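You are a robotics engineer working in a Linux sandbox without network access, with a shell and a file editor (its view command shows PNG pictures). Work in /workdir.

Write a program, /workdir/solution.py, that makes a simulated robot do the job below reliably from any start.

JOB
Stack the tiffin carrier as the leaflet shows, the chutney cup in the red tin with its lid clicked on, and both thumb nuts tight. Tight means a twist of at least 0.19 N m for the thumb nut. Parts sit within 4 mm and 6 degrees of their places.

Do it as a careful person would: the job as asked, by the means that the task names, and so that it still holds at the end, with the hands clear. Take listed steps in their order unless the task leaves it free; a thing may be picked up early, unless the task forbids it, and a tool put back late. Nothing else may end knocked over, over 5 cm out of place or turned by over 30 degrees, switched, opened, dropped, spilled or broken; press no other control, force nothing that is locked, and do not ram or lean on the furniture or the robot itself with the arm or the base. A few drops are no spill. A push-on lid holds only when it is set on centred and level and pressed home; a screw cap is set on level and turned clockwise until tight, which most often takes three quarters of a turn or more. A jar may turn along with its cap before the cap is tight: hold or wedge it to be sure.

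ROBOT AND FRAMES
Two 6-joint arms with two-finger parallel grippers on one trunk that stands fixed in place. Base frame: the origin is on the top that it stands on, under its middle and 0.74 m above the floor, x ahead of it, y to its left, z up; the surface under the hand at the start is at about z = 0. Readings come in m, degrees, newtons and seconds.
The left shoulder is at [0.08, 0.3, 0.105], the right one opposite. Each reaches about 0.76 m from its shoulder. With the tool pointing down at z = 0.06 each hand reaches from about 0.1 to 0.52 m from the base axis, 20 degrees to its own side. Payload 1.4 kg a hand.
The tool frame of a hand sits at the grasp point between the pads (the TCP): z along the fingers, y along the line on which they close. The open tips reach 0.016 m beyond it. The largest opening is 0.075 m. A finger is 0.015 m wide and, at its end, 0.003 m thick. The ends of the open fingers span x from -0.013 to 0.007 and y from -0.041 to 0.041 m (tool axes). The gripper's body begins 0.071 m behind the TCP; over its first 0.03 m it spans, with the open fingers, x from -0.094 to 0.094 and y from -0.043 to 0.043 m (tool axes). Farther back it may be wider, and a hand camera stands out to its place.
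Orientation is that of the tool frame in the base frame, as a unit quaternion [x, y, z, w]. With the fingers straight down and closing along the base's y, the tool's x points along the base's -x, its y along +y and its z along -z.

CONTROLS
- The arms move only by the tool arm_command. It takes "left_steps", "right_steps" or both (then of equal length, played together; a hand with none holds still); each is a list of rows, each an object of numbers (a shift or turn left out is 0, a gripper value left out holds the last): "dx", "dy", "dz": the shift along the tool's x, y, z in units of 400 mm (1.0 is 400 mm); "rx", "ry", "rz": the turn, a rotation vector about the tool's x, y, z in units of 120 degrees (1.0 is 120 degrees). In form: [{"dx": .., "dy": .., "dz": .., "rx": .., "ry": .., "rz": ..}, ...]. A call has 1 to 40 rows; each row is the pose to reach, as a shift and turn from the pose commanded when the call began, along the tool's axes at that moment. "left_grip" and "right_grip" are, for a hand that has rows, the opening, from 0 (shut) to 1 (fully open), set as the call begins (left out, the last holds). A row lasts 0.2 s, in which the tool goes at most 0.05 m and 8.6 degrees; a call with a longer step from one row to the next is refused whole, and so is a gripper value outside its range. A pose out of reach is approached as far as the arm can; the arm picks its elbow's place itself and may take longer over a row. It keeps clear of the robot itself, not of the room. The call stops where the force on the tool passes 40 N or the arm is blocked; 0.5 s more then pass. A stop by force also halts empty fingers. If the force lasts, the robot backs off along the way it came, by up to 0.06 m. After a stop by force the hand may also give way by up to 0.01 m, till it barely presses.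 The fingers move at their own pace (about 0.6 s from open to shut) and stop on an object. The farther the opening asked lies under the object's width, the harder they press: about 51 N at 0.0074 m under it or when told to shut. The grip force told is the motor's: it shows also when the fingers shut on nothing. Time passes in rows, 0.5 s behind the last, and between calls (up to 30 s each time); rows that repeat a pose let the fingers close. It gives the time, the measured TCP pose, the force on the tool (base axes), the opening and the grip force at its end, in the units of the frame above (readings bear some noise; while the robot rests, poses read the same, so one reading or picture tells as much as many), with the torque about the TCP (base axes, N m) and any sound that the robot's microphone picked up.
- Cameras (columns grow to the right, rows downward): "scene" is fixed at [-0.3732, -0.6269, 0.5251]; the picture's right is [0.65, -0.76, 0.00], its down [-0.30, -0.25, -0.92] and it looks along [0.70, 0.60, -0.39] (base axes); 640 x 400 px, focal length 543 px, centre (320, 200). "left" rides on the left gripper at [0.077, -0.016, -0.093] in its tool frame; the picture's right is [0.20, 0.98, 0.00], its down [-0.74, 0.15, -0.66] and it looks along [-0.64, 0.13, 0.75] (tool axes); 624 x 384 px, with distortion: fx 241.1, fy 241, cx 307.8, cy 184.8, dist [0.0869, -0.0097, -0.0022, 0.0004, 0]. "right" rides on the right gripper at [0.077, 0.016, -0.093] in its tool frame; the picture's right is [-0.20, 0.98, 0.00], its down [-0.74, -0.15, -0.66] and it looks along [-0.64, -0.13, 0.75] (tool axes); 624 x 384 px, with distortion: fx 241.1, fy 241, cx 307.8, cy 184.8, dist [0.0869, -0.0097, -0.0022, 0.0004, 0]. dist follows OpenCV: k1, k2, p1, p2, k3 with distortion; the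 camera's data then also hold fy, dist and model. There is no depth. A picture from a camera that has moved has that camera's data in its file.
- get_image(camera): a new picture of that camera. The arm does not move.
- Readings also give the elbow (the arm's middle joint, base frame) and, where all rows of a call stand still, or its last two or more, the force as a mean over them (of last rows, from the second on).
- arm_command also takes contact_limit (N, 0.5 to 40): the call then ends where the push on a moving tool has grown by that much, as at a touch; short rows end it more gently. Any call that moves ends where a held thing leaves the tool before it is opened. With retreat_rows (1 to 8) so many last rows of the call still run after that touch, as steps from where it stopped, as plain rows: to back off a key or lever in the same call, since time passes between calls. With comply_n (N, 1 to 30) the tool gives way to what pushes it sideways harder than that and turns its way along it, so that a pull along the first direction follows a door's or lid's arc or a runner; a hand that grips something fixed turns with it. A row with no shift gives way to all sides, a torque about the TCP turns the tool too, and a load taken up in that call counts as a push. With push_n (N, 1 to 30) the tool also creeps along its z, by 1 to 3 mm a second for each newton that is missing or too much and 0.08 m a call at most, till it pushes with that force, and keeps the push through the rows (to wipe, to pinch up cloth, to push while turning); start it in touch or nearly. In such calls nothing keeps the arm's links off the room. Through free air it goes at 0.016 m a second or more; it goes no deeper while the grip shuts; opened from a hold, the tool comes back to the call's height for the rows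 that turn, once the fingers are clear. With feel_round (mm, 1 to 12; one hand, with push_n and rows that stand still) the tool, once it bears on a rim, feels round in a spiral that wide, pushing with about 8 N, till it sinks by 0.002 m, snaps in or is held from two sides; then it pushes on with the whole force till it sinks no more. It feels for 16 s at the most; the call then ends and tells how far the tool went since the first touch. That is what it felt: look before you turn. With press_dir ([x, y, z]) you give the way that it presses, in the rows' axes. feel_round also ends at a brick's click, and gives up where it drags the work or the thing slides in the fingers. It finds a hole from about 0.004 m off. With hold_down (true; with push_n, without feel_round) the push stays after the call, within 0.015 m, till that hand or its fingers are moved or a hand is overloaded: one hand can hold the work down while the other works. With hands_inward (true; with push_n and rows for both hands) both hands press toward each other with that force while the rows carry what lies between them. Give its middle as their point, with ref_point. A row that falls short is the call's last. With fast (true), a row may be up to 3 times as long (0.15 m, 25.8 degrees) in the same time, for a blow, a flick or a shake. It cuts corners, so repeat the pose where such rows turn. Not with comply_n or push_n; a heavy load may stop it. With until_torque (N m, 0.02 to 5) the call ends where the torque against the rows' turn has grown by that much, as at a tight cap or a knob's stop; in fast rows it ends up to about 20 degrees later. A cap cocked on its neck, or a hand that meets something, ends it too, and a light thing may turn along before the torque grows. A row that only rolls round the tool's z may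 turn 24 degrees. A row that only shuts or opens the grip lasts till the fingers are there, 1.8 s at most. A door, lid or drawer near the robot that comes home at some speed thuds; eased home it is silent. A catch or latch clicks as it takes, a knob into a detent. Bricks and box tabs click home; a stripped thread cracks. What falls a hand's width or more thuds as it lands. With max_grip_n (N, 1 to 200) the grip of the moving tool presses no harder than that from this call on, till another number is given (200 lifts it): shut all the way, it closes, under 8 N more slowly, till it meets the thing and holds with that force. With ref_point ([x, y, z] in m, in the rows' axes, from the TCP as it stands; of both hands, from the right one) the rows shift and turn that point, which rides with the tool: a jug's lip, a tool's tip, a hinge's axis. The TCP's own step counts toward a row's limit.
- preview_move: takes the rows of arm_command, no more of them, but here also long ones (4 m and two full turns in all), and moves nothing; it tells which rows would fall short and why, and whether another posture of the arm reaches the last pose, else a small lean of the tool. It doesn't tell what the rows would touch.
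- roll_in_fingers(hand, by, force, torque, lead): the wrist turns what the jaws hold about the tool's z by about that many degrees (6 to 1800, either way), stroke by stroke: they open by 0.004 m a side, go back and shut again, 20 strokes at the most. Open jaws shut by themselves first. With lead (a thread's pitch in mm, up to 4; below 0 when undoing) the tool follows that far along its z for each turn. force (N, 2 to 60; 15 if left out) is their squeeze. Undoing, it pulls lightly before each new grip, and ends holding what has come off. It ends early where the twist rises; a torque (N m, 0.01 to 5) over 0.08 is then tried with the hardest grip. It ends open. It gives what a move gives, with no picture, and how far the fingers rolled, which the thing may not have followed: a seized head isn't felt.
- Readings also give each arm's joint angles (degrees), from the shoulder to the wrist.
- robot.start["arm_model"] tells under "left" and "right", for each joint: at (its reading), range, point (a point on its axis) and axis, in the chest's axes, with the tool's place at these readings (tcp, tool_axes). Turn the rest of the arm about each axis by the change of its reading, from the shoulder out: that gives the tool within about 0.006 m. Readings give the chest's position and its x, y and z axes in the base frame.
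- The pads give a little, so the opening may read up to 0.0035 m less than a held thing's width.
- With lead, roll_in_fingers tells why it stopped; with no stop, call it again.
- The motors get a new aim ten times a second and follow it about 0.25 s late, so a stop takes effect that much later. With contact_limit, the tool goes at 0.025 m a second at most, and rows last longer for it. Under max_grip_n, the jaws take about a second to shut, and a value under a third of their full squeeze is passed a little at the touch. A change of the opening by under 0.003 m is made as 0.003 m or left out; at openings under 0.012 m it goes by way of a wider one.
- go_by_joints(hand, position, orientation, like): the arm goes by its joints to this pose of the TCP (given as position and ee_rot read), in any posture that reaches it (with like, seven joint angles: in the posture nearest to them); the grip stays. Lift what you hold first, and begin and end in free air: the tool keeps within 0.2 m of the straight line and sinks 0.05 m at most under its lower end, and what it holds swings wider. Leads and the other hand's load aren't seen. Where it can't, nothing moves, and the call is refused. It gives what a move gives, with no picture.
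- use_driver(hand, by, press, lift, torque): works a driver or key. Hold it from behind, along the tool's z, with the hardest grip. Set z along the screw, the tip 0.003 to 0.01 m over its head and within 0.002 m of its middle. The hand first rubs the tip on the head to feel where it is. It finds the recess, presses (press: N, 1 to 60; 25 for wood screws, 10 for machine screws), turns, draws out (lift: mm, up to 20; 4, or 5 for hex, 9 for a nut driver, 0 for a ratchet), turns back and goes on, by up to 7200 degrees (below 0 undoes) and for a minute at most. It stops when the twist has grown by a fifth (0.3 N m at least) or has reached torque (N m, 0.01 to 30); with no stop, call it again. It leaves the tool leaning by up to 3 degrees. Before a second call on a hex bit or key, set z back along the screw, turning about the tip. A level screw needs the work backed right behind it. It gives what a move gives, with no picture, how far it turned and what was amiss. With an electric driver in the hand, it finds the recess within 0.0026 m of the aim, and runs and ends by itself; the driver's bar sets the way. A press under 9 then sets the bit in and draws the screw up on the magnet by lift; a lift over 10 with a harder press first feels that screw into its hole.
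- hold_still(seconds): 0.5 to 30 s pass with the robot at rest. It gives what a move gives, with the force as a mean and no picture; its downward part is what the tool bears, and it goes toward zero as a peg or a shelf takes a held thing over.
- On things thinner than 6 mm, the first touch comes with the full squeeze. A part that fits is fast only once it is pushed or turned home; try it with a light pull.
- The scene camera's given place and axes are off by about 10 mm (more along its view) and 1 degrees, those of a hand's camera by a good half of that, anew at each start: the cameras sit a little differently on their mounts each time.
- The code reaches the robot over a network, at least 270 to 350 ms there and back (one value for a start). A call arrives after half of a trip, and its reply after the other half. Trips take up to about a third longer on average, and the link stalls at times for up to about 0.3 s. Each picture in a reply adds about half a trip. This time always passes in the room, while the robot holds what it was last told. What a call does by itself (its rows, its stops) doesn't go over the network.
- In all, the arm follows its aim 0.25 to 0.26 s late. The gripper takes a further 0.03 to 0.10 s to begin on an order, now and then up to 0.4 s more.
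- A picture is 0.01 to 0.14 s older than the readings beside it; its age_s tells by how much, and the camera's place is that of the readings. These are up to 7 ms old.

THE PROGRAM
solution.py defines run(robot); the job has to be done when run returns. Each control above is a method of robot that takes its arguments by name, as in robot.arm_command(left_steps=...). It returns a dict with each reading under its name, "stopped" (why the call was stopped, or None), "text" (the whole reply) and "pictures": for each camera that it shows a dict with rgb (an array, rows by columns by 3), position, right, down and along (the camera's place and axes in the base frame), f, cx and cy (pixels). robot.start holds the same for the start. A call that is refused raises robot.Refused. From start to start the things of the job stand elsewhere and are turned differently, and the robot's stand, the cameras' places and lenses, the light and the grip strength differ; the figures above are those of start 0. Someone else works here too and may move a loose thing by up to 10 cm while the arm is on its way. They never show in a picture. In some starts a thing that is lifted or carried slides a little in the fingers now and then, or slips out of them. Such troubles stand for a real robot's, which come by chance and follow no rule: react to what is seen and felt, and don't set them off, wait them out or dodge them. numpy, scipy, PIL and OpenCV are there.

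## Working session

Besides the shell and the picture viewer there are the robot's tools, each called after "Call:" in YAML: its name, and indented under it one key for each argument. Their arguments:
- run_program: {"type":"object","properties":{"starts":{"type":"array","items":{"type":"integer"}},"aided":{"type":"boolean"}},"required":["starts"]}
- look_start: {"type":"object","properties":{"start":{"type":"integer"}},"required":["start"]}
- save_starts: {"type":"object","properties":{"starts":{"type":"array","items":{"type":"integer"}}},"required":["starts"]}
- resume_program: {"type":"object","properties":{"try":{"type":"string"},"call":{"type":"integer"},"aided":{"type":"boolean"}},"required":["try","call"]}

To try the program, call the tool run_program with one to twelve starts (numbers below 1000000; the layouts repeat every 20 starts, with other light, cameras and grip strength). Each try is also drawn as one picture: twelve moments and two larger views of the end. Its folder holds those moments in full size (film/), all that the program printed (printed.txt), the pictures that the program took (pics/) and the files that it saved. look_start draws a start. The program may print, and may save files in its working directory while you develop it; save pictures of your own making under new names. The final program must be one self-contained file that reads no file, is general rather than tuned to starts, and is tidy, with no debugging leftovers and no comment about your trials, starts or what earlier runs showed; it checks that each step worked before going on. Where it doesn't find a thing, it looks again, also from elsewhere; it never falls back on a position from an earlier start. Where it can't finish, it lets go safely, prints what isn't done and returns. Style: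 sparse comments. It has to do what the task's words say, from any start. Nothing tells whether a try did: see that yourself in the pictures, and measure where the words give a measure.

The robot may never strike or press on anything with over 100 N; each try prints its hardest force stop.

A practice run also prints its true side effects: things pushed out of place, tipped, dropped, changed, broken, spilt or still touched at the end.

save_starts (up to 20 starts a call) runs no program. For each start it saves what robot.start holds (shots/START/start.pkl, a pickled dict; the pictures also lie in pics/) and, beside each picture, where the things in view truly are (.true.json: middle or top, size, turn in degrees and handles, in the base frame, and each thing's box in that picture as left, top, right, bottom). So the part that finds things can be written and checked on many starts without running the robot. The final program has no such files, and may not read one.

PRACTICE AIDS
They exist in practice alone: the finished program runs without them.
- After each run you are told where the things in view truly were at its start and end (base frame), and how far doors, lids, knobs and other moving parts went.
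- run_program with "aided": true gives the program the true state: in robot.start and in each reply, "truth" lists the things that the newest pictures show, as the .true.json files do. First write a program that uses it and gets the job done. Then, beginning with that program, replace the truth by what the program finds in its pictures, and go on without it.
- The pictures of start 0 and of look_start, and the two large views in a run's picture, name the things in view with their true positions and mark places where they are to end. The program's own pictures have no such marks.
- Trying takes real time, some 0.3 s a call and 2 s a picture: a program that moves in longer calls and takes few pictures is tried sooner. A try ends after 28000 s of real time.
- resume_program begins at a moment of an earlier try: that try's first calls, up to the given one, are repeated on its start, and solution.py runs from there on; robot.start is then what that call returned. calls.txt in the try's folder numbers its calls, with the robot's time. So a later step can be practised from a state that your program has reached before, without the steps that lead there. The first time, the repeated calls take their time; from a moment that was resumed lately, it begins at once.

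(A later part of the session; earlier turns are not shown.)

```bash
cd /workdir; cat src/scene.py
```

```text
# ---------------------------------------------------------------- the scene

DRIFT = spread_of(0.7, 0.7, 0.15, 0.15)
JITTER = spread_of(0.1, 0.1, 0.06, 0.06)
FLOOR = spread_of(0.15, 0.15, 0.25, 0.15)
SLACK = spread_of(0.8, 0.8, 0.5, 0.5)
YAWS = np.arange(-90, 90, 2.5)
BOSSES = circles(*((radius, z) for radius in (0.004, 0.0065) for z in (-0.0085, -0.0075, 0.0075, 0.0085)))


class Hand:
    def __init__(self, tracker, side, start):
        data, read = start["pictures"][side], read_pose(side, start)
        self.side, self.lens, self.mount = side, Lens(data), inv(read) @ camera_pose(data)
        self.linkage = Linkage(tracker, side, inverse(side, read))
        self.tool = Node(tracker, self.linkage, np.eye(4), DRIFT)
        self.camera = Node(tracker, self.tool, self.mount, spread_of(3.5, 7, 0.4, 0.4))
        self.opening, self.finger_fits = start[side + "_opening"], []

    def moved_to(self, q):
        keep = np.exp(-norm(q - self.linkage.q) / 60)
        self.linkage.move_to(q)
        self.tool.local = twist(keep * untwist(self.tool.local))
        self.tool.loosen(DRIFT * np.sqrt(1 - keep ** 2), keep)

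    def joints_for(self, T):
        """The joint readings at which the tool truly stands at T."""
        q = inverse(self.side, inv(self.linkage.base) @ T @ inv(self.tool.local))
        return q - self.linkage.bend(q - self.linkage.errors[:6])

    def pose_at(self, q):
        return self.linkage.base @ forward(self.side, q + self.linkage.bend(q)) @ self.tool.local


class Thing(Node):
    """A part; mark is the height of its plainest outline, and it can come to rest tipped by the angles in falls."""

    def __init__(self, tracker, name, shape, radius, height, mark, weight, eared=True, falls=()):
        super().__init__(tracker, None, np.eye(4), FLOOR)
        self.name, self.shape, self.radius, self.height, self.mark = name, shape, radius, height, mark
        self.weight, self.eared, self.floor = weight, eared, 0.0 if name == "frame" else TRAY
        self.known, self.tumbled, self.misses, self.votes, self.doubt = False, False, 0, np.zeros(len(YAWS)), 0.0
        self.middle = shift(0, 0, np.mean(shape.tubes[0][3:]))
        self.rests = [np.eye(4)] + [raised(turn("x", a), -apply(turn("x", a), shape.points)[:, 2].min()) for a in falls]
        edge = shape.points[::len(shape.points) // 50 + 1]
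        self.balls = np.c_[edge, np.full(len(edge), 0.002)]

    def held(self):
        return self.parent is not None and not isinstance(self.parent, Thing)

    def lose(self):
        self.attach(None)
        self.known, self.tumbled = False, True

    def rolls(self):
        return self.tumbled and not self.eared

    def leeway(self):
        """How far it may have slid in the fingers or been pushed without anyone knowing."""
        if self.held() or self.tumbled:
            return spread_of(2.5, 2.5, 3.5, 4 * self.eared)
        return spread_of(2.5, 0.5, 0.4, 3 * self.eared)

    def yaw_known(self):
        rivals = np.abs(wrap(YAWS - YAWS[self.votes.argmax()], 180)) > 10
        return not self.eared or self.name == "handle" or self.votes.max() - self.votes[rivals].max() > 12

    def template(self, rest):
        """The outline that gives it away from above: its points, normals and height, and the yaws to try."""
        if tilt_of(rest) > 1:
            eye = apply(inv(rest), UP)
            points, tangents, _ = self.shape.outline(eye)
            along = tangents @ rest[:2, :3].T
            shown = np.flatnonzero(~self.shape.hides(points, eye) & (norm(along, axis=1) > 0.4 * norm(tangents, axis=1)))
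            shown = shown[::len(shown) // 60 + 1]
            points = apply(rest, points[shown])
            return points[:, :2], along[shown, ::-1] * (1, -1), points[:, 2].mean(), range(0, 360, 5 if self.eared else 20)
        if self.name == "handle":
            points = [(x, y) for x in np.linspace(-0.074, 0.074, 20) for y in (-0.0108, 0.0108)]
            points += [(x, y) for x in (-0.078, 0.078) for y in np.linspace(-0.007, 0.007, 6)]
            return np.array(points), np.repeat([(0, 1), (1, 0)], (40, 12), 0), self.mark, range(0, 180, 5)
        a = np.arange(40) * np.pi / 20
        normals = np.c_[np.cos(a), np.sin(a)]
        return normals * self.radius, normals, self.mark, [0]


class Scene:
    def __init__(self, start):
        self.tracker = tracker = Tracker()
        self.hands = {side: Hand(tracker, side, start) for side in SIDES}
        self.tins = [Thing(tracker, colour + " tin", tin_shape(colour), TIN_RADIUS, TIN_HEIGHT, TIN_HEIGHT, 0.9)
                     for colour in ("green", "blue", "yellow", "red")]
        self.cap = Thing(tracker, "cup lid", cap_shape(), CAP_RADIUS, CAP_HEIGHT, CAP_HEIGHT, 0.05, False, [180])
        self.frame = Thing(tracker, "frame", frame_shape(), 0.057, ROD_TOP, 0.0083, 2.0)
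        self.lid = Thing(tracker, "tiffin lid", lid_shape(), 0.0553, 0.0251, 0.0086, 0.7)
        self.handle = Thing(tracker, "handle", handle_shape(), 0.03, 0.041, 0.004, 0.5, True, [97])
        self.cup = Thing(tracker, "chutney cup", cup_shape(), CUP_RADIUS, CUP_HEIGHT, CUP_HEIGHT, 0.2, False, [90, 180])
        self.nuts = [Thing(tracker, name + " thumb nut", nut_shape(), NUT_RADIUS, NUT_HEIGHT, NUT_HEIGHT, 0.2, False, [42, 90, 180])
                     for name in ("first", "second")]
        self.things = self.tins + [self.cap, self.lid, self.frame, self.handle, self.cup] + self.nuts
        self.album, self.focus, self.homes, self.limits = [], [], {}, (np.inf, np.inf)

    def loose(self):
        return [thing for thing in self.things if thing.known and thing.parent is None]

    def stack(self):
        return [thing for thing in self.things if thing.parent is self.frame and thing.eared]

    def near(self):
        """The things that matter to the work in hand."""
        return [thing for thing in self.things if thing in self.focus + [self.frame] + self.stack()[-2:]]

    def read(self, reading):
        for side, hand in self.hands.items():
            hand.moved_to(inverse(side, read_pose(side, reading)))
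            hand.opening = reading[side + "_opening"]

    def room(self, balls, skip=()):
        """For each ball, the way to the table, the camera pole, the nearest thing or what stands behind the things."""
        x, y, z, radius = np.moveaxis(balls, -1, 0)
        floor = min([TRAY] + [max(apply(thing.pose(), thing.shape.points)[:, 2].min(), 0) for thing in skip])
        limit = np.where(y > self.frame.pose()[1, 3] - 0.1, *self.limits)
        behind = np.maximum(limit + 0.3 * z - x, z - 0.29)
        room = np.minimum.reduce([z - floor, np.hypot(x, y) - 0.065, behind]) - radius
        for thing in self.things:
            if (thing.known or thing is self.frame) and thing not in skip and not thing.held():
                T = thing.pose()
                near = (np.hypot(x - T[0, 3], y - T[1, 3]) < 0.12 + radius) & (z < T[2, 3] + thing.height + 0.04 + radius)
                room[near] = np.minimum(room[near], thing.shape.distance(apply(inv(T), balls[near][:, :3])) - radius[near])
        return room

    def fence(self):
        """Note where things lie, and keep the arms from going beyond them, where the leaflet stands."""
        for thing in self.loose():
            if thing.pose()[2, 3] < 0.02:
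                self.homes[tuple(thing.pose()[:2, 3].round(2))] = thing.radius
        x, y = np.array([(0.35, 1.0)] + [(x + radius, y) for (x, y), radius in self.homes.items()]).T
        self.limits = x[y > self.frame.pose()[1, 3] - 0.15].max() + 0.02, x.max() + 0.06

    def clutter(self, points):
        """For each point, whether the last pictures agree on an edge there, as of a tray's rim."""
        for picture in self.album[-3:]:
            self.place(picture)
        edges = np.median([picture.plan_view(RIM) for picture in self.album[-3:]], 0).max(0)
        u, v = np.moveaxis((points[..., :2] - GRID[0, 0]) / CELL, -1, 0)
        return (ndimage.map_coordinates(edges, (v, u), order=0) > 40) & (points[..., 2] < RIM + 0.008)

    def place(self, picture):
        """Where the picture's camera and the two hands were, by what is known of the arms now."""
        tools = {side: hand.pose_at(picture.joints[side]) for side, hand in self.hands.items()}
        picture.camera = tools[picture.side] @ self.hands[picture.side].camera.local
        picture.hands = [(picture.shapes[side], inv(picture.camera) @ tools[side]) for side in SIDES]

    def match(self, picture, thing, T, cov, **options):
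        back, others = inv(picture.camera), list(picture.hands)
        for other in self.things:
            D = back @ other.pose()
            if other is not thing and other.known and unit(D[:3, 3]) @ unit((back @ T)[:3, 3]) > 0.4:
                others.append((other.shape, D))
        return Match(picture, thing.shape, back @ T, cov + np.diag(FLOOR ** 2), others, **options)

    def fit_fingers(self, picture, hand):
        """The fingers in the picture tell how the camera sits on the hand."""
        state = "open" if hand.opening > 0.07 else "shut" if hand.opening < 0.001 else None
        if state and hand.finger_fits.count(state) < 2 and not any(t.parent is hand.tool for t in self.things):
            hand.finger_fits.append(state)
            C, G = hand.tool.seen_from(hand.camera)
            match = Match(picture, picture.shapes[hand.side], C, G @ self.tracker.cov @ G.T + np.diag(FLOOR ** 2), [])
            debug("fingers", picture, None, match)
            if match.quality > 0.6:
                self.tracker.absorb_match(G, match, spread_of(0.2, 0.3, 0.15, 0.15))

    def see(self, side, data, things):
        """Take in a picture of a hand's camera; returns the things that it shows where they were expected."""
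        hand, picture = self.hands[side], Picture(data)
        hand.moved_to(inverse(side, camera_pose(data) @ inv(hand.mount)))
        hand.tool.loosen(JITTER)
        picture.side, picture.joints = side, {s: other.linkage.q for s, other in self.hands.items()}
        picture.shapes = {s: hand_shape(s, other.opening) for s, other in self.hands.items()}
        self.album = self.album[-11:] + [picture]
        self.fit_fingers(picture, hand)
        return [thing for thing in things if thing.known and self.track(picture, thing)]

    def review(self, things, pictures):
        """Track things through earlier pictures, taken since they last moved."""
        now = {side: hand.linkage.q for side, hand in self.hands.items()}
        for picture in pictures:
            self.hands[picture.side].moved_to(picture.joints[picture.side])
            for thing in things:
                if thing.known:
                    self.track(picture, thing)
        for side, hand in self.hands.items():
            hand.moved_to(now[side])

    def track(self, picture, thing):
        self.place(picture)
        C, G = thing.seen_from(self.hands[picture.side].camera)
        if norm(C[:3, 3]) > 0.55:
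            return False
        cov = 1.5 * G @ self.tracker.cov @ G.T + np.diag(SLACK ** 2)
        match = self.match(picture, thing, thing.pose(), cov, hops=4 if thing in self.focus else 1)
        if thing in self.focus:
            bold = self.match(picture, thing, thing.pose(), cov + np.diag(thing.leeway() ** 2), hops=8)
            if bold.score() > match.score() + 3 + 0.02 * match.amount and bold.quality > 0.5:
                if bold.twist @ match.prior @ bold.twist > 10:
                    debug("jump", picture.side, thing.name, six(twist(bold.twist)), round(match.quality, 2), round(bold.quality, 2))
                    thing.loosen(thing.leeway())
                match = bold
        debug("track", picture, thing, match)
        if match.amount < 8 or match.quality < 0.45 or match.surprise > 30:
            thing.misses += match.amount > 15 and match.quality < 0.4
            return False
        self.tracker.absorb_match(G, match, FLOOR)
        thing.misses = 0
        if thing.tumbled and thing in self.nuts:
            self.check_boss(picture, thing, match)
        if not thing.yaw_known():
            self.place(picture)
            thing.votes = thing.votes + self.yaw_support(picture, thing, thing.pose())
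            change = wrap(YAWS[thing.votes.argmax()] - yaw_of(thing.pose()), 180)
            if abs(change) > 3:
                thing.local = thing.local @ turn("z", change)
                thing.loosen(spread_of(0.3, 0, 0, 3), np.r_[np.ones(5), 0])
        return True

    def check_boss(self, picture, nut, match):
        """But for its boss, a nut that has fallen looks the same either way up; turn it over if the boss shows at the other end."""
        C = match.pose() @ nut.middle
        rays = BOSSES - inv(C)[:3, 3]
        x, y, z = (BOSSES + np.linspace(-0.02, 0.02, 41)[:, None, None] * rays / norm(rays, axis=1, keepdims=True)).T
        clear = ~((np.hypot(x, y) < NUT_RADIUS + 0.0007) & (np.abs(z) < 0.0059)).any(1)
        clear &= picture.visible(BOSSES, Shape(), C, match.others)
        brass = picture.coloured(nut.shape, picture.project(apply(C, BOSSES)))
        nut.doubt = max(nut.doubt + np.mean(clear * brass * np.sign(BOSSES[:, 2])), -0.4)
        debug("note flip", nut.name, *np.round([match.quality, clear.mean(), np.mean(clear * brass * np.sign(BOSSES[:, 2])), nut.doubt], 2).tolist())
        if nut.doubt > 0.08:
            nut.reset(nut.parent, nut.local @ nut.middle @ turn("x", 180) @ inv(nut.middle), nut.leeway() / 2)
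            nut.doubt = -nut.doubt

    def yaw_support(self, picture, thing, T):
        """How well the picture shows the ears of a thing that lies at T, for each of YAWS."""
        support = []
        for yaw in YAWS:
            C = inv(picture.camera) @ T @ turn("z", yaw - yaw_of(T))
            points, normals, weights = picture.trace(thing.shape, C, picture.hands, beyond=0.058)
            pixels = picture.project(apply(C, points))
            support.append(sum(picture.edges.support(pixels, normals, reach) for reach in (1, 3)) @ weights)
        return np.array(support)

    def candidates(self, picture, thing, rest, floor):
        """The likeliest poses of a thing that lies on a floor in one of its attitudes."""
        points, normals, height, yaws = thing.template(rest)
        plan, pad = picture.plan_view(floor + height), 45
        padded, (rows, columns) = np.pad(plan, ((0, 0), (pad, pad), (pad, pad))), plan.shape[1:]
        best, which = np.zeros((2, rows, columns), np.int16)
        for yaw in yaws:
            R, score = turn("z", yaw)[:2, :2], np.zeros_like(best)
            for k, (u, v) in zip(bin_of(normals @ R.T), np.round(points @ R.T / CELL).astype(int) + pad):
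                score += padded[k, v:v + rows, u:u + columns]
            best, which = np.maximum(best, score), np.where(score > best, yaw, which)
        if floor > TRAY:
            best *= norm(GRID - self.frame.pose()[:2, 3], axis=2) < (0.13 if thing.eared else 0.06)
        peaks = np.argwhere((best == ndimage.maximum_filter(best, 9)) & (best > 12 * len(points)))
        found = []
        for v, u in peaks[np.argsort(-best[tuple(peaks.T)])][:40]:
            T = standing(*GRID[v, u], floor, which[v, u]) @ rest
            if self.vacant(thing, T) and picture.colour_match(thing.shape, inv(picture.camera) @ T, []) > 0.3:
                found.append(T)
        return found[:4]

    def vacant(self, thing, T):
        """Whether the thing could lie at T, as far as the others go; one that has fallen may lean on them."""
        for other in self.things:
            twins = other in self.nuts and thing in self.nuts
            if other.known and other not in (thing, thing.parent) and (other.parent is None or twins):
                share = 0.3 if thing.tumbled and not twins else 0.8
                if gap(other.pose() @ other.middle, T @ thing.middle)[0] < share * (other.radius + thing.radius):
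                    return False
        return True

    def floors(self, thing):
        """The heights at which a thing that has fallen may lie: on the table, or on top of the stack."""
        return [TRAY / 2] + [top.pose()[2, 3] + TIN_FLOOR for top in self.stack()[:5][-1:] if not thing.eared]

    def places(self, picture, thing):
        if not thing.tumbled:
            return self.candidates(picture, thing, np.eye(4), thing.floor)
        return [T for floor in self.floors(thing) for rest in thing.rests for T in self.candidates(picture, thing, rest, floor)]

    def find(self, thing, pictures, least=0.0, guesses=()):
        """Search the pictures for a thing that lies loose; all that show a place have a say on it."""
        camera, found = self.hands[pictures[-1].side].camera.jacobian(), []
        tilt = 0.5 + deg(np.sqrt(np.trace((camera @ self.tracker.cov @ camera.T)[3:, 3:]) / 3))
        spread, reach = spread_of(4 * tilt, 3 * tilt, tilt, 4 if thing.eared else 0.5), 4
        if thing.tumbled:
            spread, reach = spread_of(4 * tilt, 4 * tilt, 8, 8 if thing.eared else 0.5), np.inf
        cov = np.diag(spread ** 2)
        for picture in pictures:
            self.place(picture)
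        for picture in pictures:
            for T in list(guesses) + self.places(picture, thing):
                if any(gap(T, other)[0] < 0.008 and T[:3, 2] @ other[:3, 2] > 0.95 for _, other in found):
                    continue
                match = self.match(picture, thing, T, cov, reach=reach)
                if thing.eared and thing is not self.handle and match.quality > 0.25:
                    T = T @ turn("z", YAWS[self.yaw_support(picture, thing, picture.camera @ match.pose()).argmax()] - yaw_of(T))
                    match = self.match(picture, thing, T, cov, reach=reach)
                if match.amount > 10 and match.quality > 0.5 and match.colour > 0.5:
                    if thing.tumbled:
                        T = picture.camera @ match.pose()
                        if thing in self.nuts and not self.vacant(thing, T):
                            continue
                    views = [match] + [self.match(p, thing, T, cov) for p in pictures if p is not picture]
                    found.append((sum(view.evidence(thing.rolls()) for view in views), T))
                    debug("find", picture, thing, match, T, found[-1][0])
        evidence, T = max(found, key=lambda f: f[0], default=(0, None))
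        if evidence > least:
            up = 0.3 if thing is self.frame else 2.5 if self.homes else 1
            thing.reset(None, T, spread / 1.5 if thing.tumbled else spread_of(5 * tilt, up, 0.4, 4 if thing.eared else 0.5))
            thing.known, thing.misses, thing.votes = True, 0, np.zeros(len(YAWS))
        return evidence > least

    def relocate(self, pictures):
        """Find the carrier by the tin or the lid on top of its stack."""
        frame, top, spread = self.frame, self.stack()[:5][-1], spread_of(5, 1, 0.5, 4)
        before, yaw, cov = frame.local, yaw_of(top.pose()), np.diag(spread ** 2)

        def fit():
            return sum(self.match(p, thing, thing.pose(), cov).score() for p in pictures for thing in self.stack()[-2:]), frame.local

        for picture in pictures:
            self.place(picture)
        options = [fit()]
        for T in [top.pose()] + [T for p in pictures for T in self.candidates(p, top, np.eye(4), top.pose()[2, 3])]:
            frame.local, votes = standing(*T[:2, 3], before[2, 3], yaw_of(before)), 0
            for picture in pictures:
                change = picture.camera @ self.match(picture, top, top.pose(), cov, reach=4).pose() @ inv(top.pose())
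                votes += sum(self.yaw_support(picture, thing, change @ thing.pose()) for thing in [frame] + self.stack()[-2:])
            frame.local = frame.local @ turn("z", wrap(YAWS[votes.argmax()] - yaw, 180))
            options.append(fit())
        score, best = max(options, key=lambda option: option[0])
        debug("note relocate", [round(o[0]) for o in options])
        frame.reset(None, best if score > 15 else before, spread)
        return score > 15

    def orient(self, thing, pictures, guesses):
        """Try every attitude for a round thing that has fallen, at the place where the first picture showed it."""
        for picture in pictures:
            self.place(picture)
        eye, middle, poses = pictures[0].camera[:3, 3], (thing.pose() @ thing.middle)[:3, 3], list(guesses)
        floor = min(self.floors(thing), key=lambda z: abs(z - middle[2]))
        for T in [thing.pose()] + [turn("z", yaw) @ rest for rest in thing.rests for yaw in range(0, 360, 15 if 1 < tilt_of(rest) < 179 else 360)]:
            T = pose(T[:3, :3], np.zeros(3)) @ inv(thing.middle)
            height = floor - apply(T, thing.shape.points)[:, 2].min()
            poses.append(shift(*eye + (middle - eye) * (height - eye[2]) / (middle[2] - eye[2])) @ T)
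        spread = spread_of(4, 4, 5, 0.5)
        fits = [[self.match(picture, thing, T, np.diag(spread ** 2)) for picture in pictures] for T in poses]
        ranks = np.argsort([-sum(view.score() + 0.1 * view.amount for view in views) for views in fits])
        for k in ranks[:3]:
            debug("note orient", round(tilt_of(poses[k])), np.round(poses[k][:3, 2], 2).tolist(), [(round(v.score()), round(v.quality, 2), round(v.colour, 2)) for v in fits[k]])
        if sum(view.amount > 10 and view.quality > 0.48 and view.colour > 0.5 for view in fits[ranks[0]]) >= len(pictures) - 1:
            thing.reset(None, poses[ranks[0]], spread)
            thing.known, thing.misses, thing.doubt = True, 0, 0.0
        return thing.known
```

```bash
cd /workdir; cat src/arm.py src/plan.py src/dev.py
```

```text
# ---------------------------------------------------------------- moving an arm

LAG = np.array([0.35, 0.35, 0.33, 0.6, 0.58, 0.63])  # degrees by which friction holds each joint back
LAG_BY_LOAD, SAG_BY_LOAD = np.array([[0, 0.125, 0.1, 0.45, 1.0, 0], [0, 0.025, 0, 0.15, 0.5, 0]])
STIFFNESS = np.array([80.0, 80.0, 80.0, 10.0, 10.0, 10.0])
LEAD = np.array([0.0, 0.0, 0.0, 0.8, 0.8, 0.8])  # rows by which the wrist trails the arm
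LEVERS = rad([0.45, 0.45, 0.35, 0.27, 0.25, 0.25])
MARGIN, BERTH = 0.025, 0.02  # room kept round a travelling arm, and more of it between the arms
WIDEST, EMPTY = 0.075, 0.0009
REST = np.array([40.0, -25, 85, 82, 0, 0])
MIRROR = {"left": np.ones(6), "right": np.array([-1, 1, 1, 1, -1, -1])}
FINGERTIP = np.array([0.006, 0.0, 0.016])

# millimetres in the tool frame: z, x of each ball, y beyond the pad, radius
FINGER_BALLS = ((11, (3, -4), 1.5, 3), (0, (3, -5, -13), 2, 3.5), (-15, (2, -7, -16, -25), 3, 4.5),
                (-28, (0, -12, -24, -36), 6, 6.5), (-42, (-2, -17, -32, -47), 10, 9), (-57, (-4, -23, -42, -61), 13, 11))
LINK_BALLS = [np.array(balls) for balls in (
    [(0, 0, z, 0.048) for z in np.linspace(0, UPPER_ARM, 6)],
    [(FOREARM[0], 0, z, 0.045) for z in np.linspace(0.02, FOREARM[2], 6)],
    [(0, 0, 0.04, 0.045), (0, 0, WRIST, 0.045), (-0.045, 0, 0.04, 0.03), (-0.06, 0, WRIST, 0.036)])]


class Setback(Exception):
    """A step went wrong, but may be tried again."""


class Stopped(Setback):
    """A call ended early, at a touch or a twist."""


class Blocked(Setback):
    """There is no room for a move."""


def hand_balls(side, opening):
    balls = [(x, s * (y + 500 * opening), z, r) for s in (-1, 1) for z, xs, y, r in FINGER_BALLS for x in xs]
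    balls += [(x, y, -83, 23) for x in (-75, -44, -13) for y in (-26, 0, 26)]
    balls += [(-44, 0, -115, 38), (-44, 0, -150, 38), (80, -16 * SIGN[side], -98, 28), (45, 0, -112, 20), (15, 0, -120, 20)]
    return np.array(balls) / 1000


def placed(balls, T):
    """Balls (x, y, z, radius) as they lie at each of the poses T."""
    centres = apply(T, balls[:, :3])
    return np.concatenate([centres, np.broadcast_to(balls[:, 3:], centres.shape[:-1] + (1,))], -1)


def apart(balls, others):
    between = spatial.distance.cdist(balls[..., :3].reshape(-1, 3), others[:, :3]) - others[:, 3]
    return between.min(1).reshape(balls.shape[:-1]) - balls[..., 3]


def drawn_off(T, by):
    """A tool pose moved back and up, but not along the line on which the fingers close."""
    return shift(*unit(UP - T[2, 1] * T[:3, 1] - abs(T[2, 1]) * T[:3, 2]) * by) @ T


def backed(T, by):
    return T @ shift(0, 0, -by)


def span(a, b):
    return norm((a - b) * LEVERS, axis=-1)


def line(a, b, step):
    return np.linspace(a, b, int(span(a, b) / step) + 2)[1:]


class Arm:
    def __init__(self, robot, scene, side):
        self.robot, self.scene, self.side, self.hand = robot, scene, side, scene.hands[side]
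        self.aim, self.reading = read_pose(side, robot.start), robot.start
        self.bias, self.other, self.heard, self.perch = np.zeros(6), None, "", 0.0
        self.rest = REST * MIRROR[side]

    @property
    def q(self):
        return self.hand.linkage.q

    def pose(self):
        return self.hand.tool.pose()

    def held(self):
        return next((thing for thing in self.scene.things if thing.parent is self.hand.tool), None)

    def balls(self, q, opening=None, loaded=True):
        """The arm at each of the joint readings q as balls: first its links, then the hand and its load."""
        chain = [self.hand.linkage.base @ link for link in links(self.side, q + self.hand.linkage.bend(q))]
        tool = hand_balls(self.side, self.hand.opening if opening is None else opening)
        if loaded and self.held():
            tool = np.r_[tool, placed(self.held().balls, self.held().local)]
        return np.concatenate([placed(b, T) for b, T in zip(LINK_BALLS + [tool], chain[:3] + chain[4:])], -2)

    def room(self, balls, skip=(), other_at=None):
        """For each ball, the way to the nearest obstacle."""
        tool = balls[:, sum(map(len, LINK_BALLS)):]
        room = self.scene.room(balls, skip)
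        trunk = np.concatenate([balls[:, :4], np.broadcast_to((*arm_root(self.side)[:2], 0.035, 0.055), balls[:, :1].shape)], 1)
        own = norm(tool[:, :, None, :3] - trunk[:, None, :, :3], axis=3) - trunk[:, None, :, 3]
        bulk = tool[..., 3] + 0.028 * (tool[..., 3] > 0.015)
        room[:, -tool.shape[1]:] = np.minimum(room[:, -tool.shape[1]:], own.min(2) - bulk)
        return np.minimum(room, apart(balls, self.other.balls(self.other.q if other_at is None else other_at)) - BERTH)

    def route(self, goal, opening):
        """Joint readings to pass through on a free way to the goal."""
        start = self.q

        def room(q):
            return self.room(self.balls(q, opening)).min(1)

        def passable(a, b):
            q = line(a, b, 0.008)
            need = np.minimum(ends[0] + 0.15 * span(q, start), ends[1] + 0.15 * span(q, goal)) - 0.002
            return (room(q) >= np.minimum(need, MARGIN)).all()

        ends = room(np.array([start, goal]))
        if passable(start, goal):
            return [goal]
        for scatter in (0.6, 1.0, 1.6, 2.2):
            between = start + RANDOM.uniform(-0.2, 1.2, (400, 1)).clip(0, 1) * (goal - start)
            noise = RANDOM.normal(size=(400, 6)) * scatter * (16, 16, 12, 4, 8, 12) - (0, 10 * scatter, 0, 0, 0, 0)
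            noise[:, 3] -= noise[:, 1] + noise[:, 2]
            vias = np.clip(between + noise, JOINT_LOW + 4, JOINT_HIGH - 4)
            vias = vias[joint_margin(vias) > 3]
            nodes = np.r_[[start, goal], vias[room(vias) > MARGIN][:80]]
            costs, passed = span(nodes[:, None], nodes) + 0.03, set()
            for _ in range(250):
                before, way = sparse.csgraph.dijkstra(costs, indices=1, return_predecessors=True)[1], [0]
                if before[0] < 0:
                    break
                while way[-1] != 1:
                    way.append(before[way[-1]])
                for a, b in zip(way, way[1:]):
                    if (a, b) not in passed and not passable(nodes[a], nodes[b]):
                        costs[a, b] = costs[b, a] = 0
                        break
                    passed.add((a, b))
                else:
                    return list(nodes[way[1:]])
        raise Blocked("no free way for the %s arm" % self.side)

    def take(self, reading):
        self.reading, self.heard = reading, self.heard + reading.get("heard", "")
        self.scene.read(reading)

    def find_aim(self):
        """After a stop the commanded pose is unknown, so command the one where the tool is."""
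        self.aim, self.bias = read_pose(self.side, self.reading), np.zeros(6)
        with suppress(self.robot.Refused):
            self.take(self.robot.go_by_joints(
                hand=self.side, position=self.reading[self.side + "_position"],
                orientation=self.reading[self.side + "_ee_rot"], like=self.reading[self.side + "_joint angles"]))

    def give(self, q, force, point):
        """The joints' give under a force (base axes) on a point of the tool."""
        force = forward(self.side, q)[:3, :3].T @ force
        return deg(joint_rates(self.side, q).T @ np.r_[force, np.cross(point, force)] / STIFFNESS)

    def aims(self, path):
        """The poses to command for a row of joint readings: beyond them by what friction and the load will take."""
        held, slack, aims = self.held(), np.zeros(6), []
        steps = np.diff(np.r_[[self.q], path, path[-1:]], axis=0)
        for q, load, step, ahead in zip(path, burden(self.side, path), steps, steps[1:]):
            slack = np.where(np.abs(step) > 0.01, np.sign(step), slack)
            sag = SAG_BY_LOAD * load + (self.give(q, -held.weight * UP, held.local[:3, 3]) if held else 0)
            lag = slack * (LAG + LAG_BY_LOAD * np.abs(load)) + ahead * LEAD
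            aims.append(np.clip(q + lag + self.bias - sag, JOINT_LOW - 1, JOINT_HIGH + 1))
        return forward(self.side, np.array(aims))

    def play(self, path, opening=None):
        send({self: self.aims(path)}, opening)
        debug("play", self, path[-1], np.zeros(6))

    def travel(self, goal, opening=None):
        corners = np.array([self.q] + self.route(goal, max(self.hand.opening, opening or 0)))
        along = np.r_[0, np.cumsum(span(corners[1:], corners[:-1]))]
        t = np.linspace(0, 1, int(along[-1] / 0.026) + 4)[1:]
        t, self.bias = (t - 0.12 * np.sin(2 * np.pi * t)) * along[-1], np.zeros(6)
        self.play(np.array([np.interp(np.r_[t, t[-1]], along, joint) for joint in corners.T]).T, opening)
        self.perch = self.hand.pose_at(goal)[2, 3]

    def joints_for(self, T):
        """Joint readings for tool poses; at the ends of the joints' ranges the tool leans a little."""
        q = self.hand.joints_for(T[..., None, :, :] @ turn("y", np.array(sorted(range(-7, 8), key=abs), float)))
        able = joint_margin(q) > 0
        if not able.any(-1).all():
            raise Setback("out of the %s arm's reach" % self.side)
        return np.take_along_axis(q, able.argmax(-1)[..., None, None], -2)[..., 0, :]

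    def slide(self, T, speed, rest=2, opening=None):
        """Go straight to T; joints that would hardly move are left where they are."""
        start = self.pose()
        far, angle = gap(start, T)
        path = self.joints_for(np.array([blend(start, T, t) for t in np.linspace(0, 1, int(max(far, angle / 300) / speed / 0.2) + 2)[1:]]))
        path = np.where(np.abs(path - self.q).max(0) < 0.06, self.q, path)
        self.play(np.r_[path, np.repeat(path[-1:], rest, 0)], opening)

    def rise(self):
        """Go up to the height from which the hand came down; slanting fingers first draw off what is between them."""
        if self.pose()[2, 3] < self.perch - 0.004 and abs(self.pose()[2, 1]) > 0.2 and not self.held():
            self.slide(drawn_off(self.pose(), 0.028), 0.04, 0)
        if self.pose()[2, 3] < self.perch - 0.004:
            self.slide(raised(self.pose(), self.perch - self.pose()[2, 3]), 0.06)

    def settle(self, T):
        """Come to T exactly: back off, then return slowly the way that a descent from there goes."""
        goal = self.joints_for(T)
        down = goal - self.hand.joints_for(raised(T, 0.004))
        way = np.where(np.abs(down) > 0.05, np.sign(down), (1, 1, 1, -1, -1, 1))
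        back = goal - np.nan_to_num(down) - way * (0.4, 0.4, 0.4, 0.8, 0.8, 0.8)
        self.play(np.r_[line(self.q, back, 0.012), [back] * 2, np.linspace(back, goal, 8)[1:], [goal] * 3])
        self.trim(goal, 0.7)

    def trim(self, goal, most):
        self.bias = np.clip(self.bias + np.clip(0.7 * (goal - self.q), -most, most), -1, 1)

    def nudge(self, T, tolerance):
        """Take up what is left of the way to T."""
        for _ in range(2):
            if gap(self.pose(), T)[0] > tolerance:
                goal = self.joints_for(T)
                self.play(np.array([np.where(np.abs(goal - self.q) < 0.08, self.q, goal)] * 3))
                self.trim(goal, 0.3)

    def press(self, force):
        """Push down with the fingertips, aiming beyond them by what the joints will give."""
        ramp = np.r_[np.linspace(0, 1, 6)[1:], 1, 1, 0.5, 0, 0]
        with suppress(Stopped):
            send({self: forward(self.side, self.q - np.outer(ramp, self.give(self.q, force * UP, FINGERTIP)))})

    def grip(self, opening, force=200):
        send({self: [self.aim]}, opening, force)
        return self.hand.opening

    def look(self, things):
        return self.scene.see(self.side, self.robot.get_image(camera=self.side)["pictures"][self.side], things)


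def send(aims, opening=None, force=200, **options):
    """Command a row of tool poses for one arm or for both, in as many calls as it takes."""
    arms = list(aims)
    rows, scale = [[arm.aim for arm in arms]], np.repeat([0.4, rad(120)], 3)
    for poses in zip(*aims.values()):
        moves = list(zip(rows[-1], poses))
        n = int(np.max([np.divide(gap(*move), (0.048, 8.3)) for move in moves])) + 1
        rows += [[blend(*move, (i + 1) / n) for move in moves] for i in range(n)]
    del rows[0]
    if opening is not None:
        options.update({arm.side + "_grip": float(np.clip(opening / WIDEST, 0, 1)) for arm in arms}, max_grip_n=force)
    while rows:
        steps = np.array([[untwist(inv(arm.aim) @ T) / scale for arm, T in zip(arms, row)] for row in rows[:40]])
        count = int(np.cumprod(np.abs(steps).max((1, 2)) < 0.98).sum())
        for i, arm in enumerate(arms):
            options[arm.side + "_steps"] = [dict(zip(("dx", "dy", "dz", "rx", "ry", "rz"), step)) for step in steps[:count, i].tolist()]
        reading = arms[0].robot.arm_command(**options)
        for arm, aim in zip(arms, rows[count - 1]):
            arm.aim = aim
            arm.take(reading)
        del rows[:count]
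        check(arms, reading)


def check(arms, reading):
    """Raise what went wrong in a call."""
    stopped, missed = reading["stopped"] or "", False
    if stopped or "out of reach" in reading["text"]:
        debug("short", stopped[:90] or reading["text"][reading["text"].index("out of reach"):][:200])
        for arm in arms:
            far, angle = gap(arm.aim, read_pose(arm.side, reading))
            missed |= far > 0.025 or angle > 8
            arm.find_aim()
    for arm in (arms[0], arms[0].other):
        if arm.held() and ("left the tool" in stopped and arm in arms or arm.hand.opening < EMPTY):
            arm.held().lose()
            raise Setback("it slipped out of the fingers")
    if stopped:
        raise Stopped(stopped)
    if missed:
        raise Setback("a hand couldn't follow its way")


# ---------------------------------------------------------------- planning

LEANS = np.arange(-60, 61, 5.0)
HOVER, STAND_OFF = 0.1, 0.055


class Hold:
    """The ways to hold a thing: tool poses in its frame, by turn about its axis and by style."""

    def __init__(self, styles, awkward, turns, width, play, force):
        self.poses = turn("z", np.arange(turns)[:, None] * 360 / turns) @ styles
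        self.awkward, self.width, self.gape, self.force = awkward, width, min(width + 2 * play, WIDEST), force
        self.loose = max(width + 0.007, 0.013)


def by_wall():
    styles = [shift(0, s * TIN_RADIUS, TIN_HEIGHT - 0.006) @ leaning(LEANS) @ shift(0.004, 0, -0.002) for s in (-1, 1)]
    return Hold(np.concatenate(styles), np.tile(LEANS, 2), 48, 0.003, 0.0105, 200)


def by_sides(radius, height, lowest, middle, play, force):
    """Across a cylinder: from either end with the fingertips no nearer to the other than lowest, or round its middle."""
    drop = np.maximum(*(x * np.sin(rad(LEANS)) + z * np.cos(rad(LEANS)) for x, z in ((0.0055, 0.0025), (-0.008, -0.0025))))
    upright = shift(0.0001 * LEANS, 0, lowest + drop) @ leaning(LEANS) @ shift(-0.001, 0, -0.0135)
    styles, awkward = [upright, shift(0, 0, height) @ turn("x", 180) @ upright[::2]], [LEANS, LEANS[::2]]
    for depth, unease in ((0.009, 70), (0.013, 85)):
        styles.append(shift(0, 0, middle) @ leaning(np.arange(75, 286, 15.0)) @ shift(0, 0, -depth))
        awkward.append(np.full(len(styles[-1]), unease))
    return Hold(np.concatenate(styles), np.concatenate(awkward), 48, 2 * radius, play, force)


def by_bar():
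    lean, tilt = (a.ravel() for a in np.meshgrid(LEANS, np.arange(-100, 101, 5.0)))
    styles = shift(0, 0, 0.034) @ turn("x", tilt) @ leaning(lean) @ shift(0.002, 0, np.where(np.abs(tilt) > 60, -0.012, -0.004))
    return Hold(styles, np.hypot(lean, np.minimum(np.abs(tilt), 75)), 2, 0.0134, 0.009, 200)


def strain(arm, poses, rise, opening, skip=()):
    """How poorly the arm stands at each pose and can rise from it; infinite where it can't."""
    shape, poses = poses.shape[:-2], poses.reshape(-1, 4, 4)
    q = arm.hand.joints_for(poses)
    margin = np.minimum(joint_margin(q), joint_margin(arm.hand.joints_for(raised(poses, rise))))
    cost, able = np.full(len(poses), np.inf), margin > 3
    if able.any():
        room = arm.room(arm.balls(q[able], opening, False), skip, arm.other.rest)
        tight = ((0.012 - room).clip(0) ** 2).sum(1) / 0.012 ** 2
        cost[able] = np.where(room.min(1) > 0, tight + ((13 - margin[able]).clip(0) / 6) ** 2, np.inf)
    return cost.reshape(shape)


def meeting(giver, hold, cost):
    """Where the giver can offer its load, and a hold of low cost in which the other hand can take it there."""
    taker, thing, grasps, n = giver.other, giver.held(), hold.poses.reshape(-1, 4, 4), 4000
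    giving = placed(hand_balls(giver.side, hold.gape), inv(thing.local))
    giving = np.r_[giving, placed(hand_balls(giver.side, hold.width), inv(thing.local))]
    giving[:, 3] += 0.012 * (giving[:, 3] > 0.015)
    room = [apart(placed(hand_balls(taker.side, o), backed(grasps, d)), giving).min(1) for o, d in ((hold.width, 0), (hold.gape, 0.015))]
    room = np.minimum(*room)
    cost = np.where(room > 0, cost.ravel() + ((0.006 - room).clip(0) / 0.003) ** 2, np.inf)
    some = np.argsort(cost + RANDOM.uniform(0, 1.5, len(cost)))[:60]
    tools = turn("z", RANDOM.uniform(-120, 30, n) * SIGN[giver.side]) @ leaning(RANDOM.uniform(10, 120, n)) @ turn("z", RANDOM.uniform(-180, 180, n))
    tools[:, :3, 3] = RANDOM.uniform((0.2, -0.25, 0.1), (0.45, 0.25, 0.36), (n, 3))
    offer = strain(giver, tools, 0, hold.gape) + 6 * tools[:, 2, 3]
    tools, offer = (values[np.argsort(offer)[:500]] for values in (tools, offer))
    total = offer[:, None] + cost[some] + strain(taker, (tools @ thing.local)[:, None] @ grasps[some], 0, hold.gape)
    for i, k in np.argwhere(np.isfinite(total))[np.argsort(total[np.isfinite(total)])][:600]:
        ends = ((giver, tools[i]), (taker, tools[i] @ thing.local @ grasps[some[k]]))
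        q = [arm.hand.joints_for(np.array([backed(T, d) for d in (0, STAND_OFF / 2, STAND_OFF)])) for arm, T in ends]
        if all((joint_margin(way) > 5).all() and np.ptp(way, axis=0).max() < 30 for way in q):
            balls = [arm.balls(way, hold.gape, False) for (arm, _), way in zip(ends, q)]
            if min(giver.scene.room(b).min() for b in balls) > MARGIN and all(
                    apart(balls[j][2], balls[1 - j][0]).min() > BERTH for j in (0, 1)):
                return tools[i], grasps[some[k]]
    raise Setback("the hands can't meet")


def sight(targets, eyes, seen):
    """What cameras at eyes tell about the shift and turn of a thing whose points they see."""
    rays = targets - eyes[:, None]
    length = norm(rays, axis=2, keepdims=True)
    across = (np.eye(3) - rays[..., None] * rays[..., None, :] / length[..., None] ** 2) * (seen[..., None] / length ** 2)[..., None]
    swing = np.cross(UP, targets - targets.mean(0))
    J = np.concatenate([np.broadcast_to(np.eye(3), (len(targets), 3, 3)), swing[..., None] / norm(swing, axis=1).mean()], 2)
    return (J.swapaxes(1, 2) @ across @ J).sum(1)


def in_view(arm, tools, targets, blinds):
    cameras = tools @ arm.hand.camera.local
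    seen = arm.hand.lens.shows(apply(inv(cameras), targets), 45)
    own = apply(inv(tools), targets).reshape(-1, 3)
    seen &= ~hand_shape(arm.side, arm.hand.opening).hides(own, arm.hand.camera.local[:3, 3], 0.011).reshape(seen.shape)
    for shape, T in blinds:
        for k, target in enumerate(apply(inv(T), targets)):
            seen[:, k] &= ~shape.hides(apply(inv(T), cameras[:, :3, 3]), target, 0.001)
    return cameras[:, :3, 3], seen


def vantage(arm, targets, blinds, known, avoid=None, steep=-1.0):
    """Joint readings from which the arm's camera adds most to what is known of the targets."""
    n, centre = 12000, targets.mean(0)
    heading = deg(np.arctan2(*(centre - arm_root(arm.side))[1::-1]))
    tools = turn("z", heading + RANDOM.uniform(-90, 90, n)) @ leaning(RANDOM.uniform(0, 100, n)) @ turn("z", RANDOM.uniform(-180, 180, n))
    rays = np.c_[RANDOM.uniform(-0.7, 0.7, n), RANDOM.uniform(-0.5, 0.2, n), np.ones(n)]
    points = apply(arm.hand.camera.local, rays / norm(rays, axis=1, keepdims=True) * RANDOM.uniform(0.15, 0.34, (n, 1)))
    tools[:, :3, 3] = centre - np.einsum("nij,nj->ni", tools[:, :3, :3], points)
    q, tools = np.r_[[arm.q], arm.hand.joints_for(tools)], np.r_[[arm.pose()], tools]
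    able = joint_margin(q) > 4
    q, (eyes, seen) = q[able], in_view(arm, tools[able], targets, blinds)
    doubt = np.sqrt(np.diagonal(inv(sight(targets, eyes, seen) + known + 2 * np.eye(4)), 0, 1, 2) @ (1, 1, 0.3, 1))
    shallow = (steep - (eyes - centre)[:, 2] / norm(eyes - centre, axis=1)).clip(0)
    cost = doubt * (3 - 2 * seen.mean(1)) * (1 + 0.25 * span(q, arm.q)) * (1 + 10 * shallow)
    for batch in np.array_split(np.argsort(cost), len(cost) // 100 + 1):
        balls = arm.balls(q[batch])
        room = arm.room(balls) if avoid is None else np.minimum(arm.room(balls), apart(balls, avoid) - BERTH)
        free = batch[room.min(1) > MARGIN + 0.005]
        if len(free):
            debug("vantage", arm, q[free[0]], doubt[free[0]], seen[free[0]], eyes[free[0]] - centre)
            return q[free[0]]
    raise Blocked("no place from which the %s hand could look" % arm.side)

import pickle, traceback, sys, time
np.set_printoptions(precision=1,suppress=True,linewidth=220)
class Logger:
    def __init__(s,robot):
        s._r=robot;s.start=robot.start;s.Refused=robot.Refused;s.log=[('start',{},robot.start,None)];s.note=None;s.truth=[];s.time=0
    def __getattr__(s,n):
        f=getattr(s._r,n)
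        def call(**k):
            if s.time>CAP:raise Cap
            r=f(**k)
            r2=dict(r);s.time=r.get('time_s',s.time)
            if r.get('truth'):s.truth=r['truth']
            for l in r['text'].split('\n'):
                if 'sound' in l or 'heard' in l or 'click' in l or 'thud' in l: say('TEXT',l)
            if r.get('pictures'):
                r2['pictures']={c:dict(p,rgb=cv2.imencode('.png',p['rgb'])[1]) for c,p in r['pictures'].items()}
            s.log.append((n,k,r2,s.note));s.note=None
            return r
        return call
    def save(s):
        pickle.dump(s.log,open('log.pkl','wb'));pickle.dump(DOTS,open('dots.pkl','wb'));pickle.dump(FITS,open('fits.pkl','wb'));open('trace.txt','w').write('\n'.join(TRACE))
TN={'tiffin frame':'frame','tiffin handle':'handle','chutney cup lid':'cup lid'}
TRACE=[];DOTS={};FITS=[]
def say(*a):
    TRACE.append(f'{len(LG.log)-1:4d} {LG.time:6.1f} '+' '.join(map(str,a)))
def tru(thing):
    c=[t for t in LG.truth if TN.get(t['name'],t['name'].replace('tiffin tin','tin'))==thing.name or(t['name']=='thumb nut' and 'nut' in thing.name)]
    if not c:return None
    t=min(c,key=lambda t:norm(thing.pose()[:3,3]-t['centre']))
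    return [round(1000*x) for x in (*t['centre'][:2],*t['foot_top_z'])]+[round(t['yaw']),t['tilt']]
def six(T):return untwist(T)*np.r_[[1000]*3,[57.3]*3]
def est(t):T=t.pose();return np.r_[T[:3,3]*1000,yaw_of(T),tilt_of(T)]
def debug(kind,*a):
    if kind in('track','fingers'):
        p,t,m=a[:3]
        if m.amount>8:
            DOTS.setdefault(len(LG.log)-1,[]).append((t.name if t else 'fingers',p.project(apply(m.pose(),m.points)).astype(np.float16),m.quality,m.amount,m.surprise))
            FITS.append(dict(call=len(LG.log)-1,side=p.side,name=t.name if t else 'fingers',start=m.start,cov=inv(m.prior),C=m.pose(),q=m.quality,n=m.amount,colour=m.colour,camera=getattr(p,'camera',None),openings={k:h.opening for k,h in JOB.scene.hands.items()},others=[(next((x.name for x in JOB.scene.things if x.shape is sh),None) or next(k for k in SIDES if p.shapes[k] is sh),D) for sh,D in m.others]))
            if m.quality<.45 or m.surprise>30:say('  miss',p.side,t.name if t else 'fingers',f'n={m.amount:.0f} q={m.quality:.2f} s={m.surprise:.0f}')
    elif kind=='find':
        if a[1].tumbled:m=a[2];say('  cand',a[0].side,np.round(a[3][:3,3]*1000),f'tilt {tilt_of(a[3]):.0f} n {m.amount:.0f} q {m.quality:.2f} con {m.contrast:.2f} col {m.colour:.2f} s {m.surprise:.1f} ev {a[4]:.2f}')
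    elif kind=='step':snapshot(a[0].replace('setting the ','').replace(' in place',''))
    elif kind=='play':
        arm,q,slack=a;e=arm.q-q;say('  play',arm.side[0],np.round(q),'err',np.array2string(e,precision=2),'s',slack.astype(int),'mm',(forward(arm.side,arm.q)-forward(arm.side,q))[:3,3]*1000,'bias',np.array2string(arm.bias,precision=2))
    elif kind=='vantage':say('vantage',a[0].side,f'doubt {a[2]:.2f}',a[3].astype(int),a[4]*1000)
    elif kind in('grasp','gripped','lifted'):
        arm,t,g=a;say(kind,arm.side,t.name,'off',six(inv(g)@inv(t.pose())@arm.pose()),f'lean {180-tilt_of(g):.0f} open {arm.hand.opening*1000:.1f}',est(t),tru(t))
    elif kind=='inspect':
        arm,s=a;C,G=s.thing.seen_from(s.base);sd=np.sqrt(np.diag(G@s.thing.tracker.cov@G.T))*np.r_[[1000]*3,[57.3]*3]
        say('inspect',s.thing.name,'rel',six(inv(s.place(0))@s.thing.pose()),'sd',sd,'keys',np.ravel(s.offsets())*1000,'| est',est(s.thing),tru(s.thing),'| base',est(s.base),tru(s.base))
    elif kind=='wound':
        sc=JOB.scene;say('wound',*[f"{w.arm.side[0]} h {w.height()*1000:.1f} {tru(w.step.thing)} {wrench(w.arm)}" for w in a[0]],'| frame',est(sc.frame),tru(sc.frame))
    elif kind=='twisted':
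        w,h=a[:2];say('note twisted',f"{w.arm.side[0]} by {a[2]:.0f} at {w.heading():.0f} tw {w.twist():.2f} sur {a[3]:.2f} h {w.height()*1000:.1f} {wrench(w.arm)} | helper {wrench(h.arm)}")
    elif kind=='probe':truths(a[0])
    else:say(kind,*a)
def wrench(arm):
    r=[x[2] for x in LG.log[-6:] if arm.side+'_torque' in x[2]];r=next((x for x in r[-2:] if x.get('stopped')),r[-1])
    return f"F{np.array(r[arm.side+'_contact_force'])} Tz {r[arm.side+'_torque'][2]:.2f} o {r[arm.side+'_opening']*1000:.1f} g {r[arm.side+'_grip_force']:.0f}"
CAP=2300
def truths(winders):
    LG.get_image(camera='left');say('note truth',*[tru(w.step.thing) for w in winders],tru(JOB.scene.frame))
class Cap(BaseException):pass
def run(robot):
    global LG
    LG=Logger(robot)
    try: main(LG)
    except Cap:print('dev time cap')
    except Exception: traceback.print_exc(file=sys.stdout,limit=-4);say(traceback.format_exc())
    finally: LG.save()
def snapshot(tag):
    sc=JOB.scene;N=sc.tracker.nodes
    d=dict(cov=sc.tracker.cov,limits=sc.limits,homes=sc.homes,nodes=[{k:(('node',N.index(v)) if isinstance(v,Node) else v) for k,v in vars(n).items() if k in('parent','local','q','first','errors','known','tumbled','misses','votes')} for n in N],
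        hands={s:dict(mount=h.mount,opening=h.opening,finger_fits=h.finger_fits) for s,h in sc.hands.items()},arms=[dict(aim=a.aim,bias=a.bias,perch=a.perch) for a in JOB.arms],lens={s:vars(h.lens) for s,h in sc.hands.items()})
    pickle.dump(d,open(f'snap_{len(LG.log)-1+OFFSET}.pkl','wb'));say('SNAP',tag,len(LG.log)-1+OFFSET)
OFFSET=0
def resume(robot,folder,call):
    global JOB,OFFSET
    OFFSET=call;d=pickle.load(open(f'/workdir/runs/{folder}/snap_{call}.pkl','rb'))
    first=folder
    st=pickle.load(open('/workdir/shots/%d/start.pkl'%(int(folder.split('start')[1])%20),'rb'));robot.start=st
    JOB=Job(robot);sc=JOB.scene;N=sc.tracker.nodes;sc.tracker.cov=d['cov'];sc.limits=d['limits'];sc.homes=d.get('homes',{})
    for n,v in zip(N,d['nodes']):
        for k,x in v.items():setattr(n,{'found':'known'}.get(k,k),N[x[1]] if isinstance(x,tuple) and x and x[0]=='node' else x)
        if isinstance(n,Linkage):n.correct(0)
    for s,h in sc.hands.items():vars(h).update(d['hands'][s]);vars(h.lens).update(d['lens'][s])
    for a,v in zip(JOB.arms,d['arms']):vars(a).update(v)
    return JOB
def main(robot):
    global JOB
    JOB=Job(robot);JOB.run()
```

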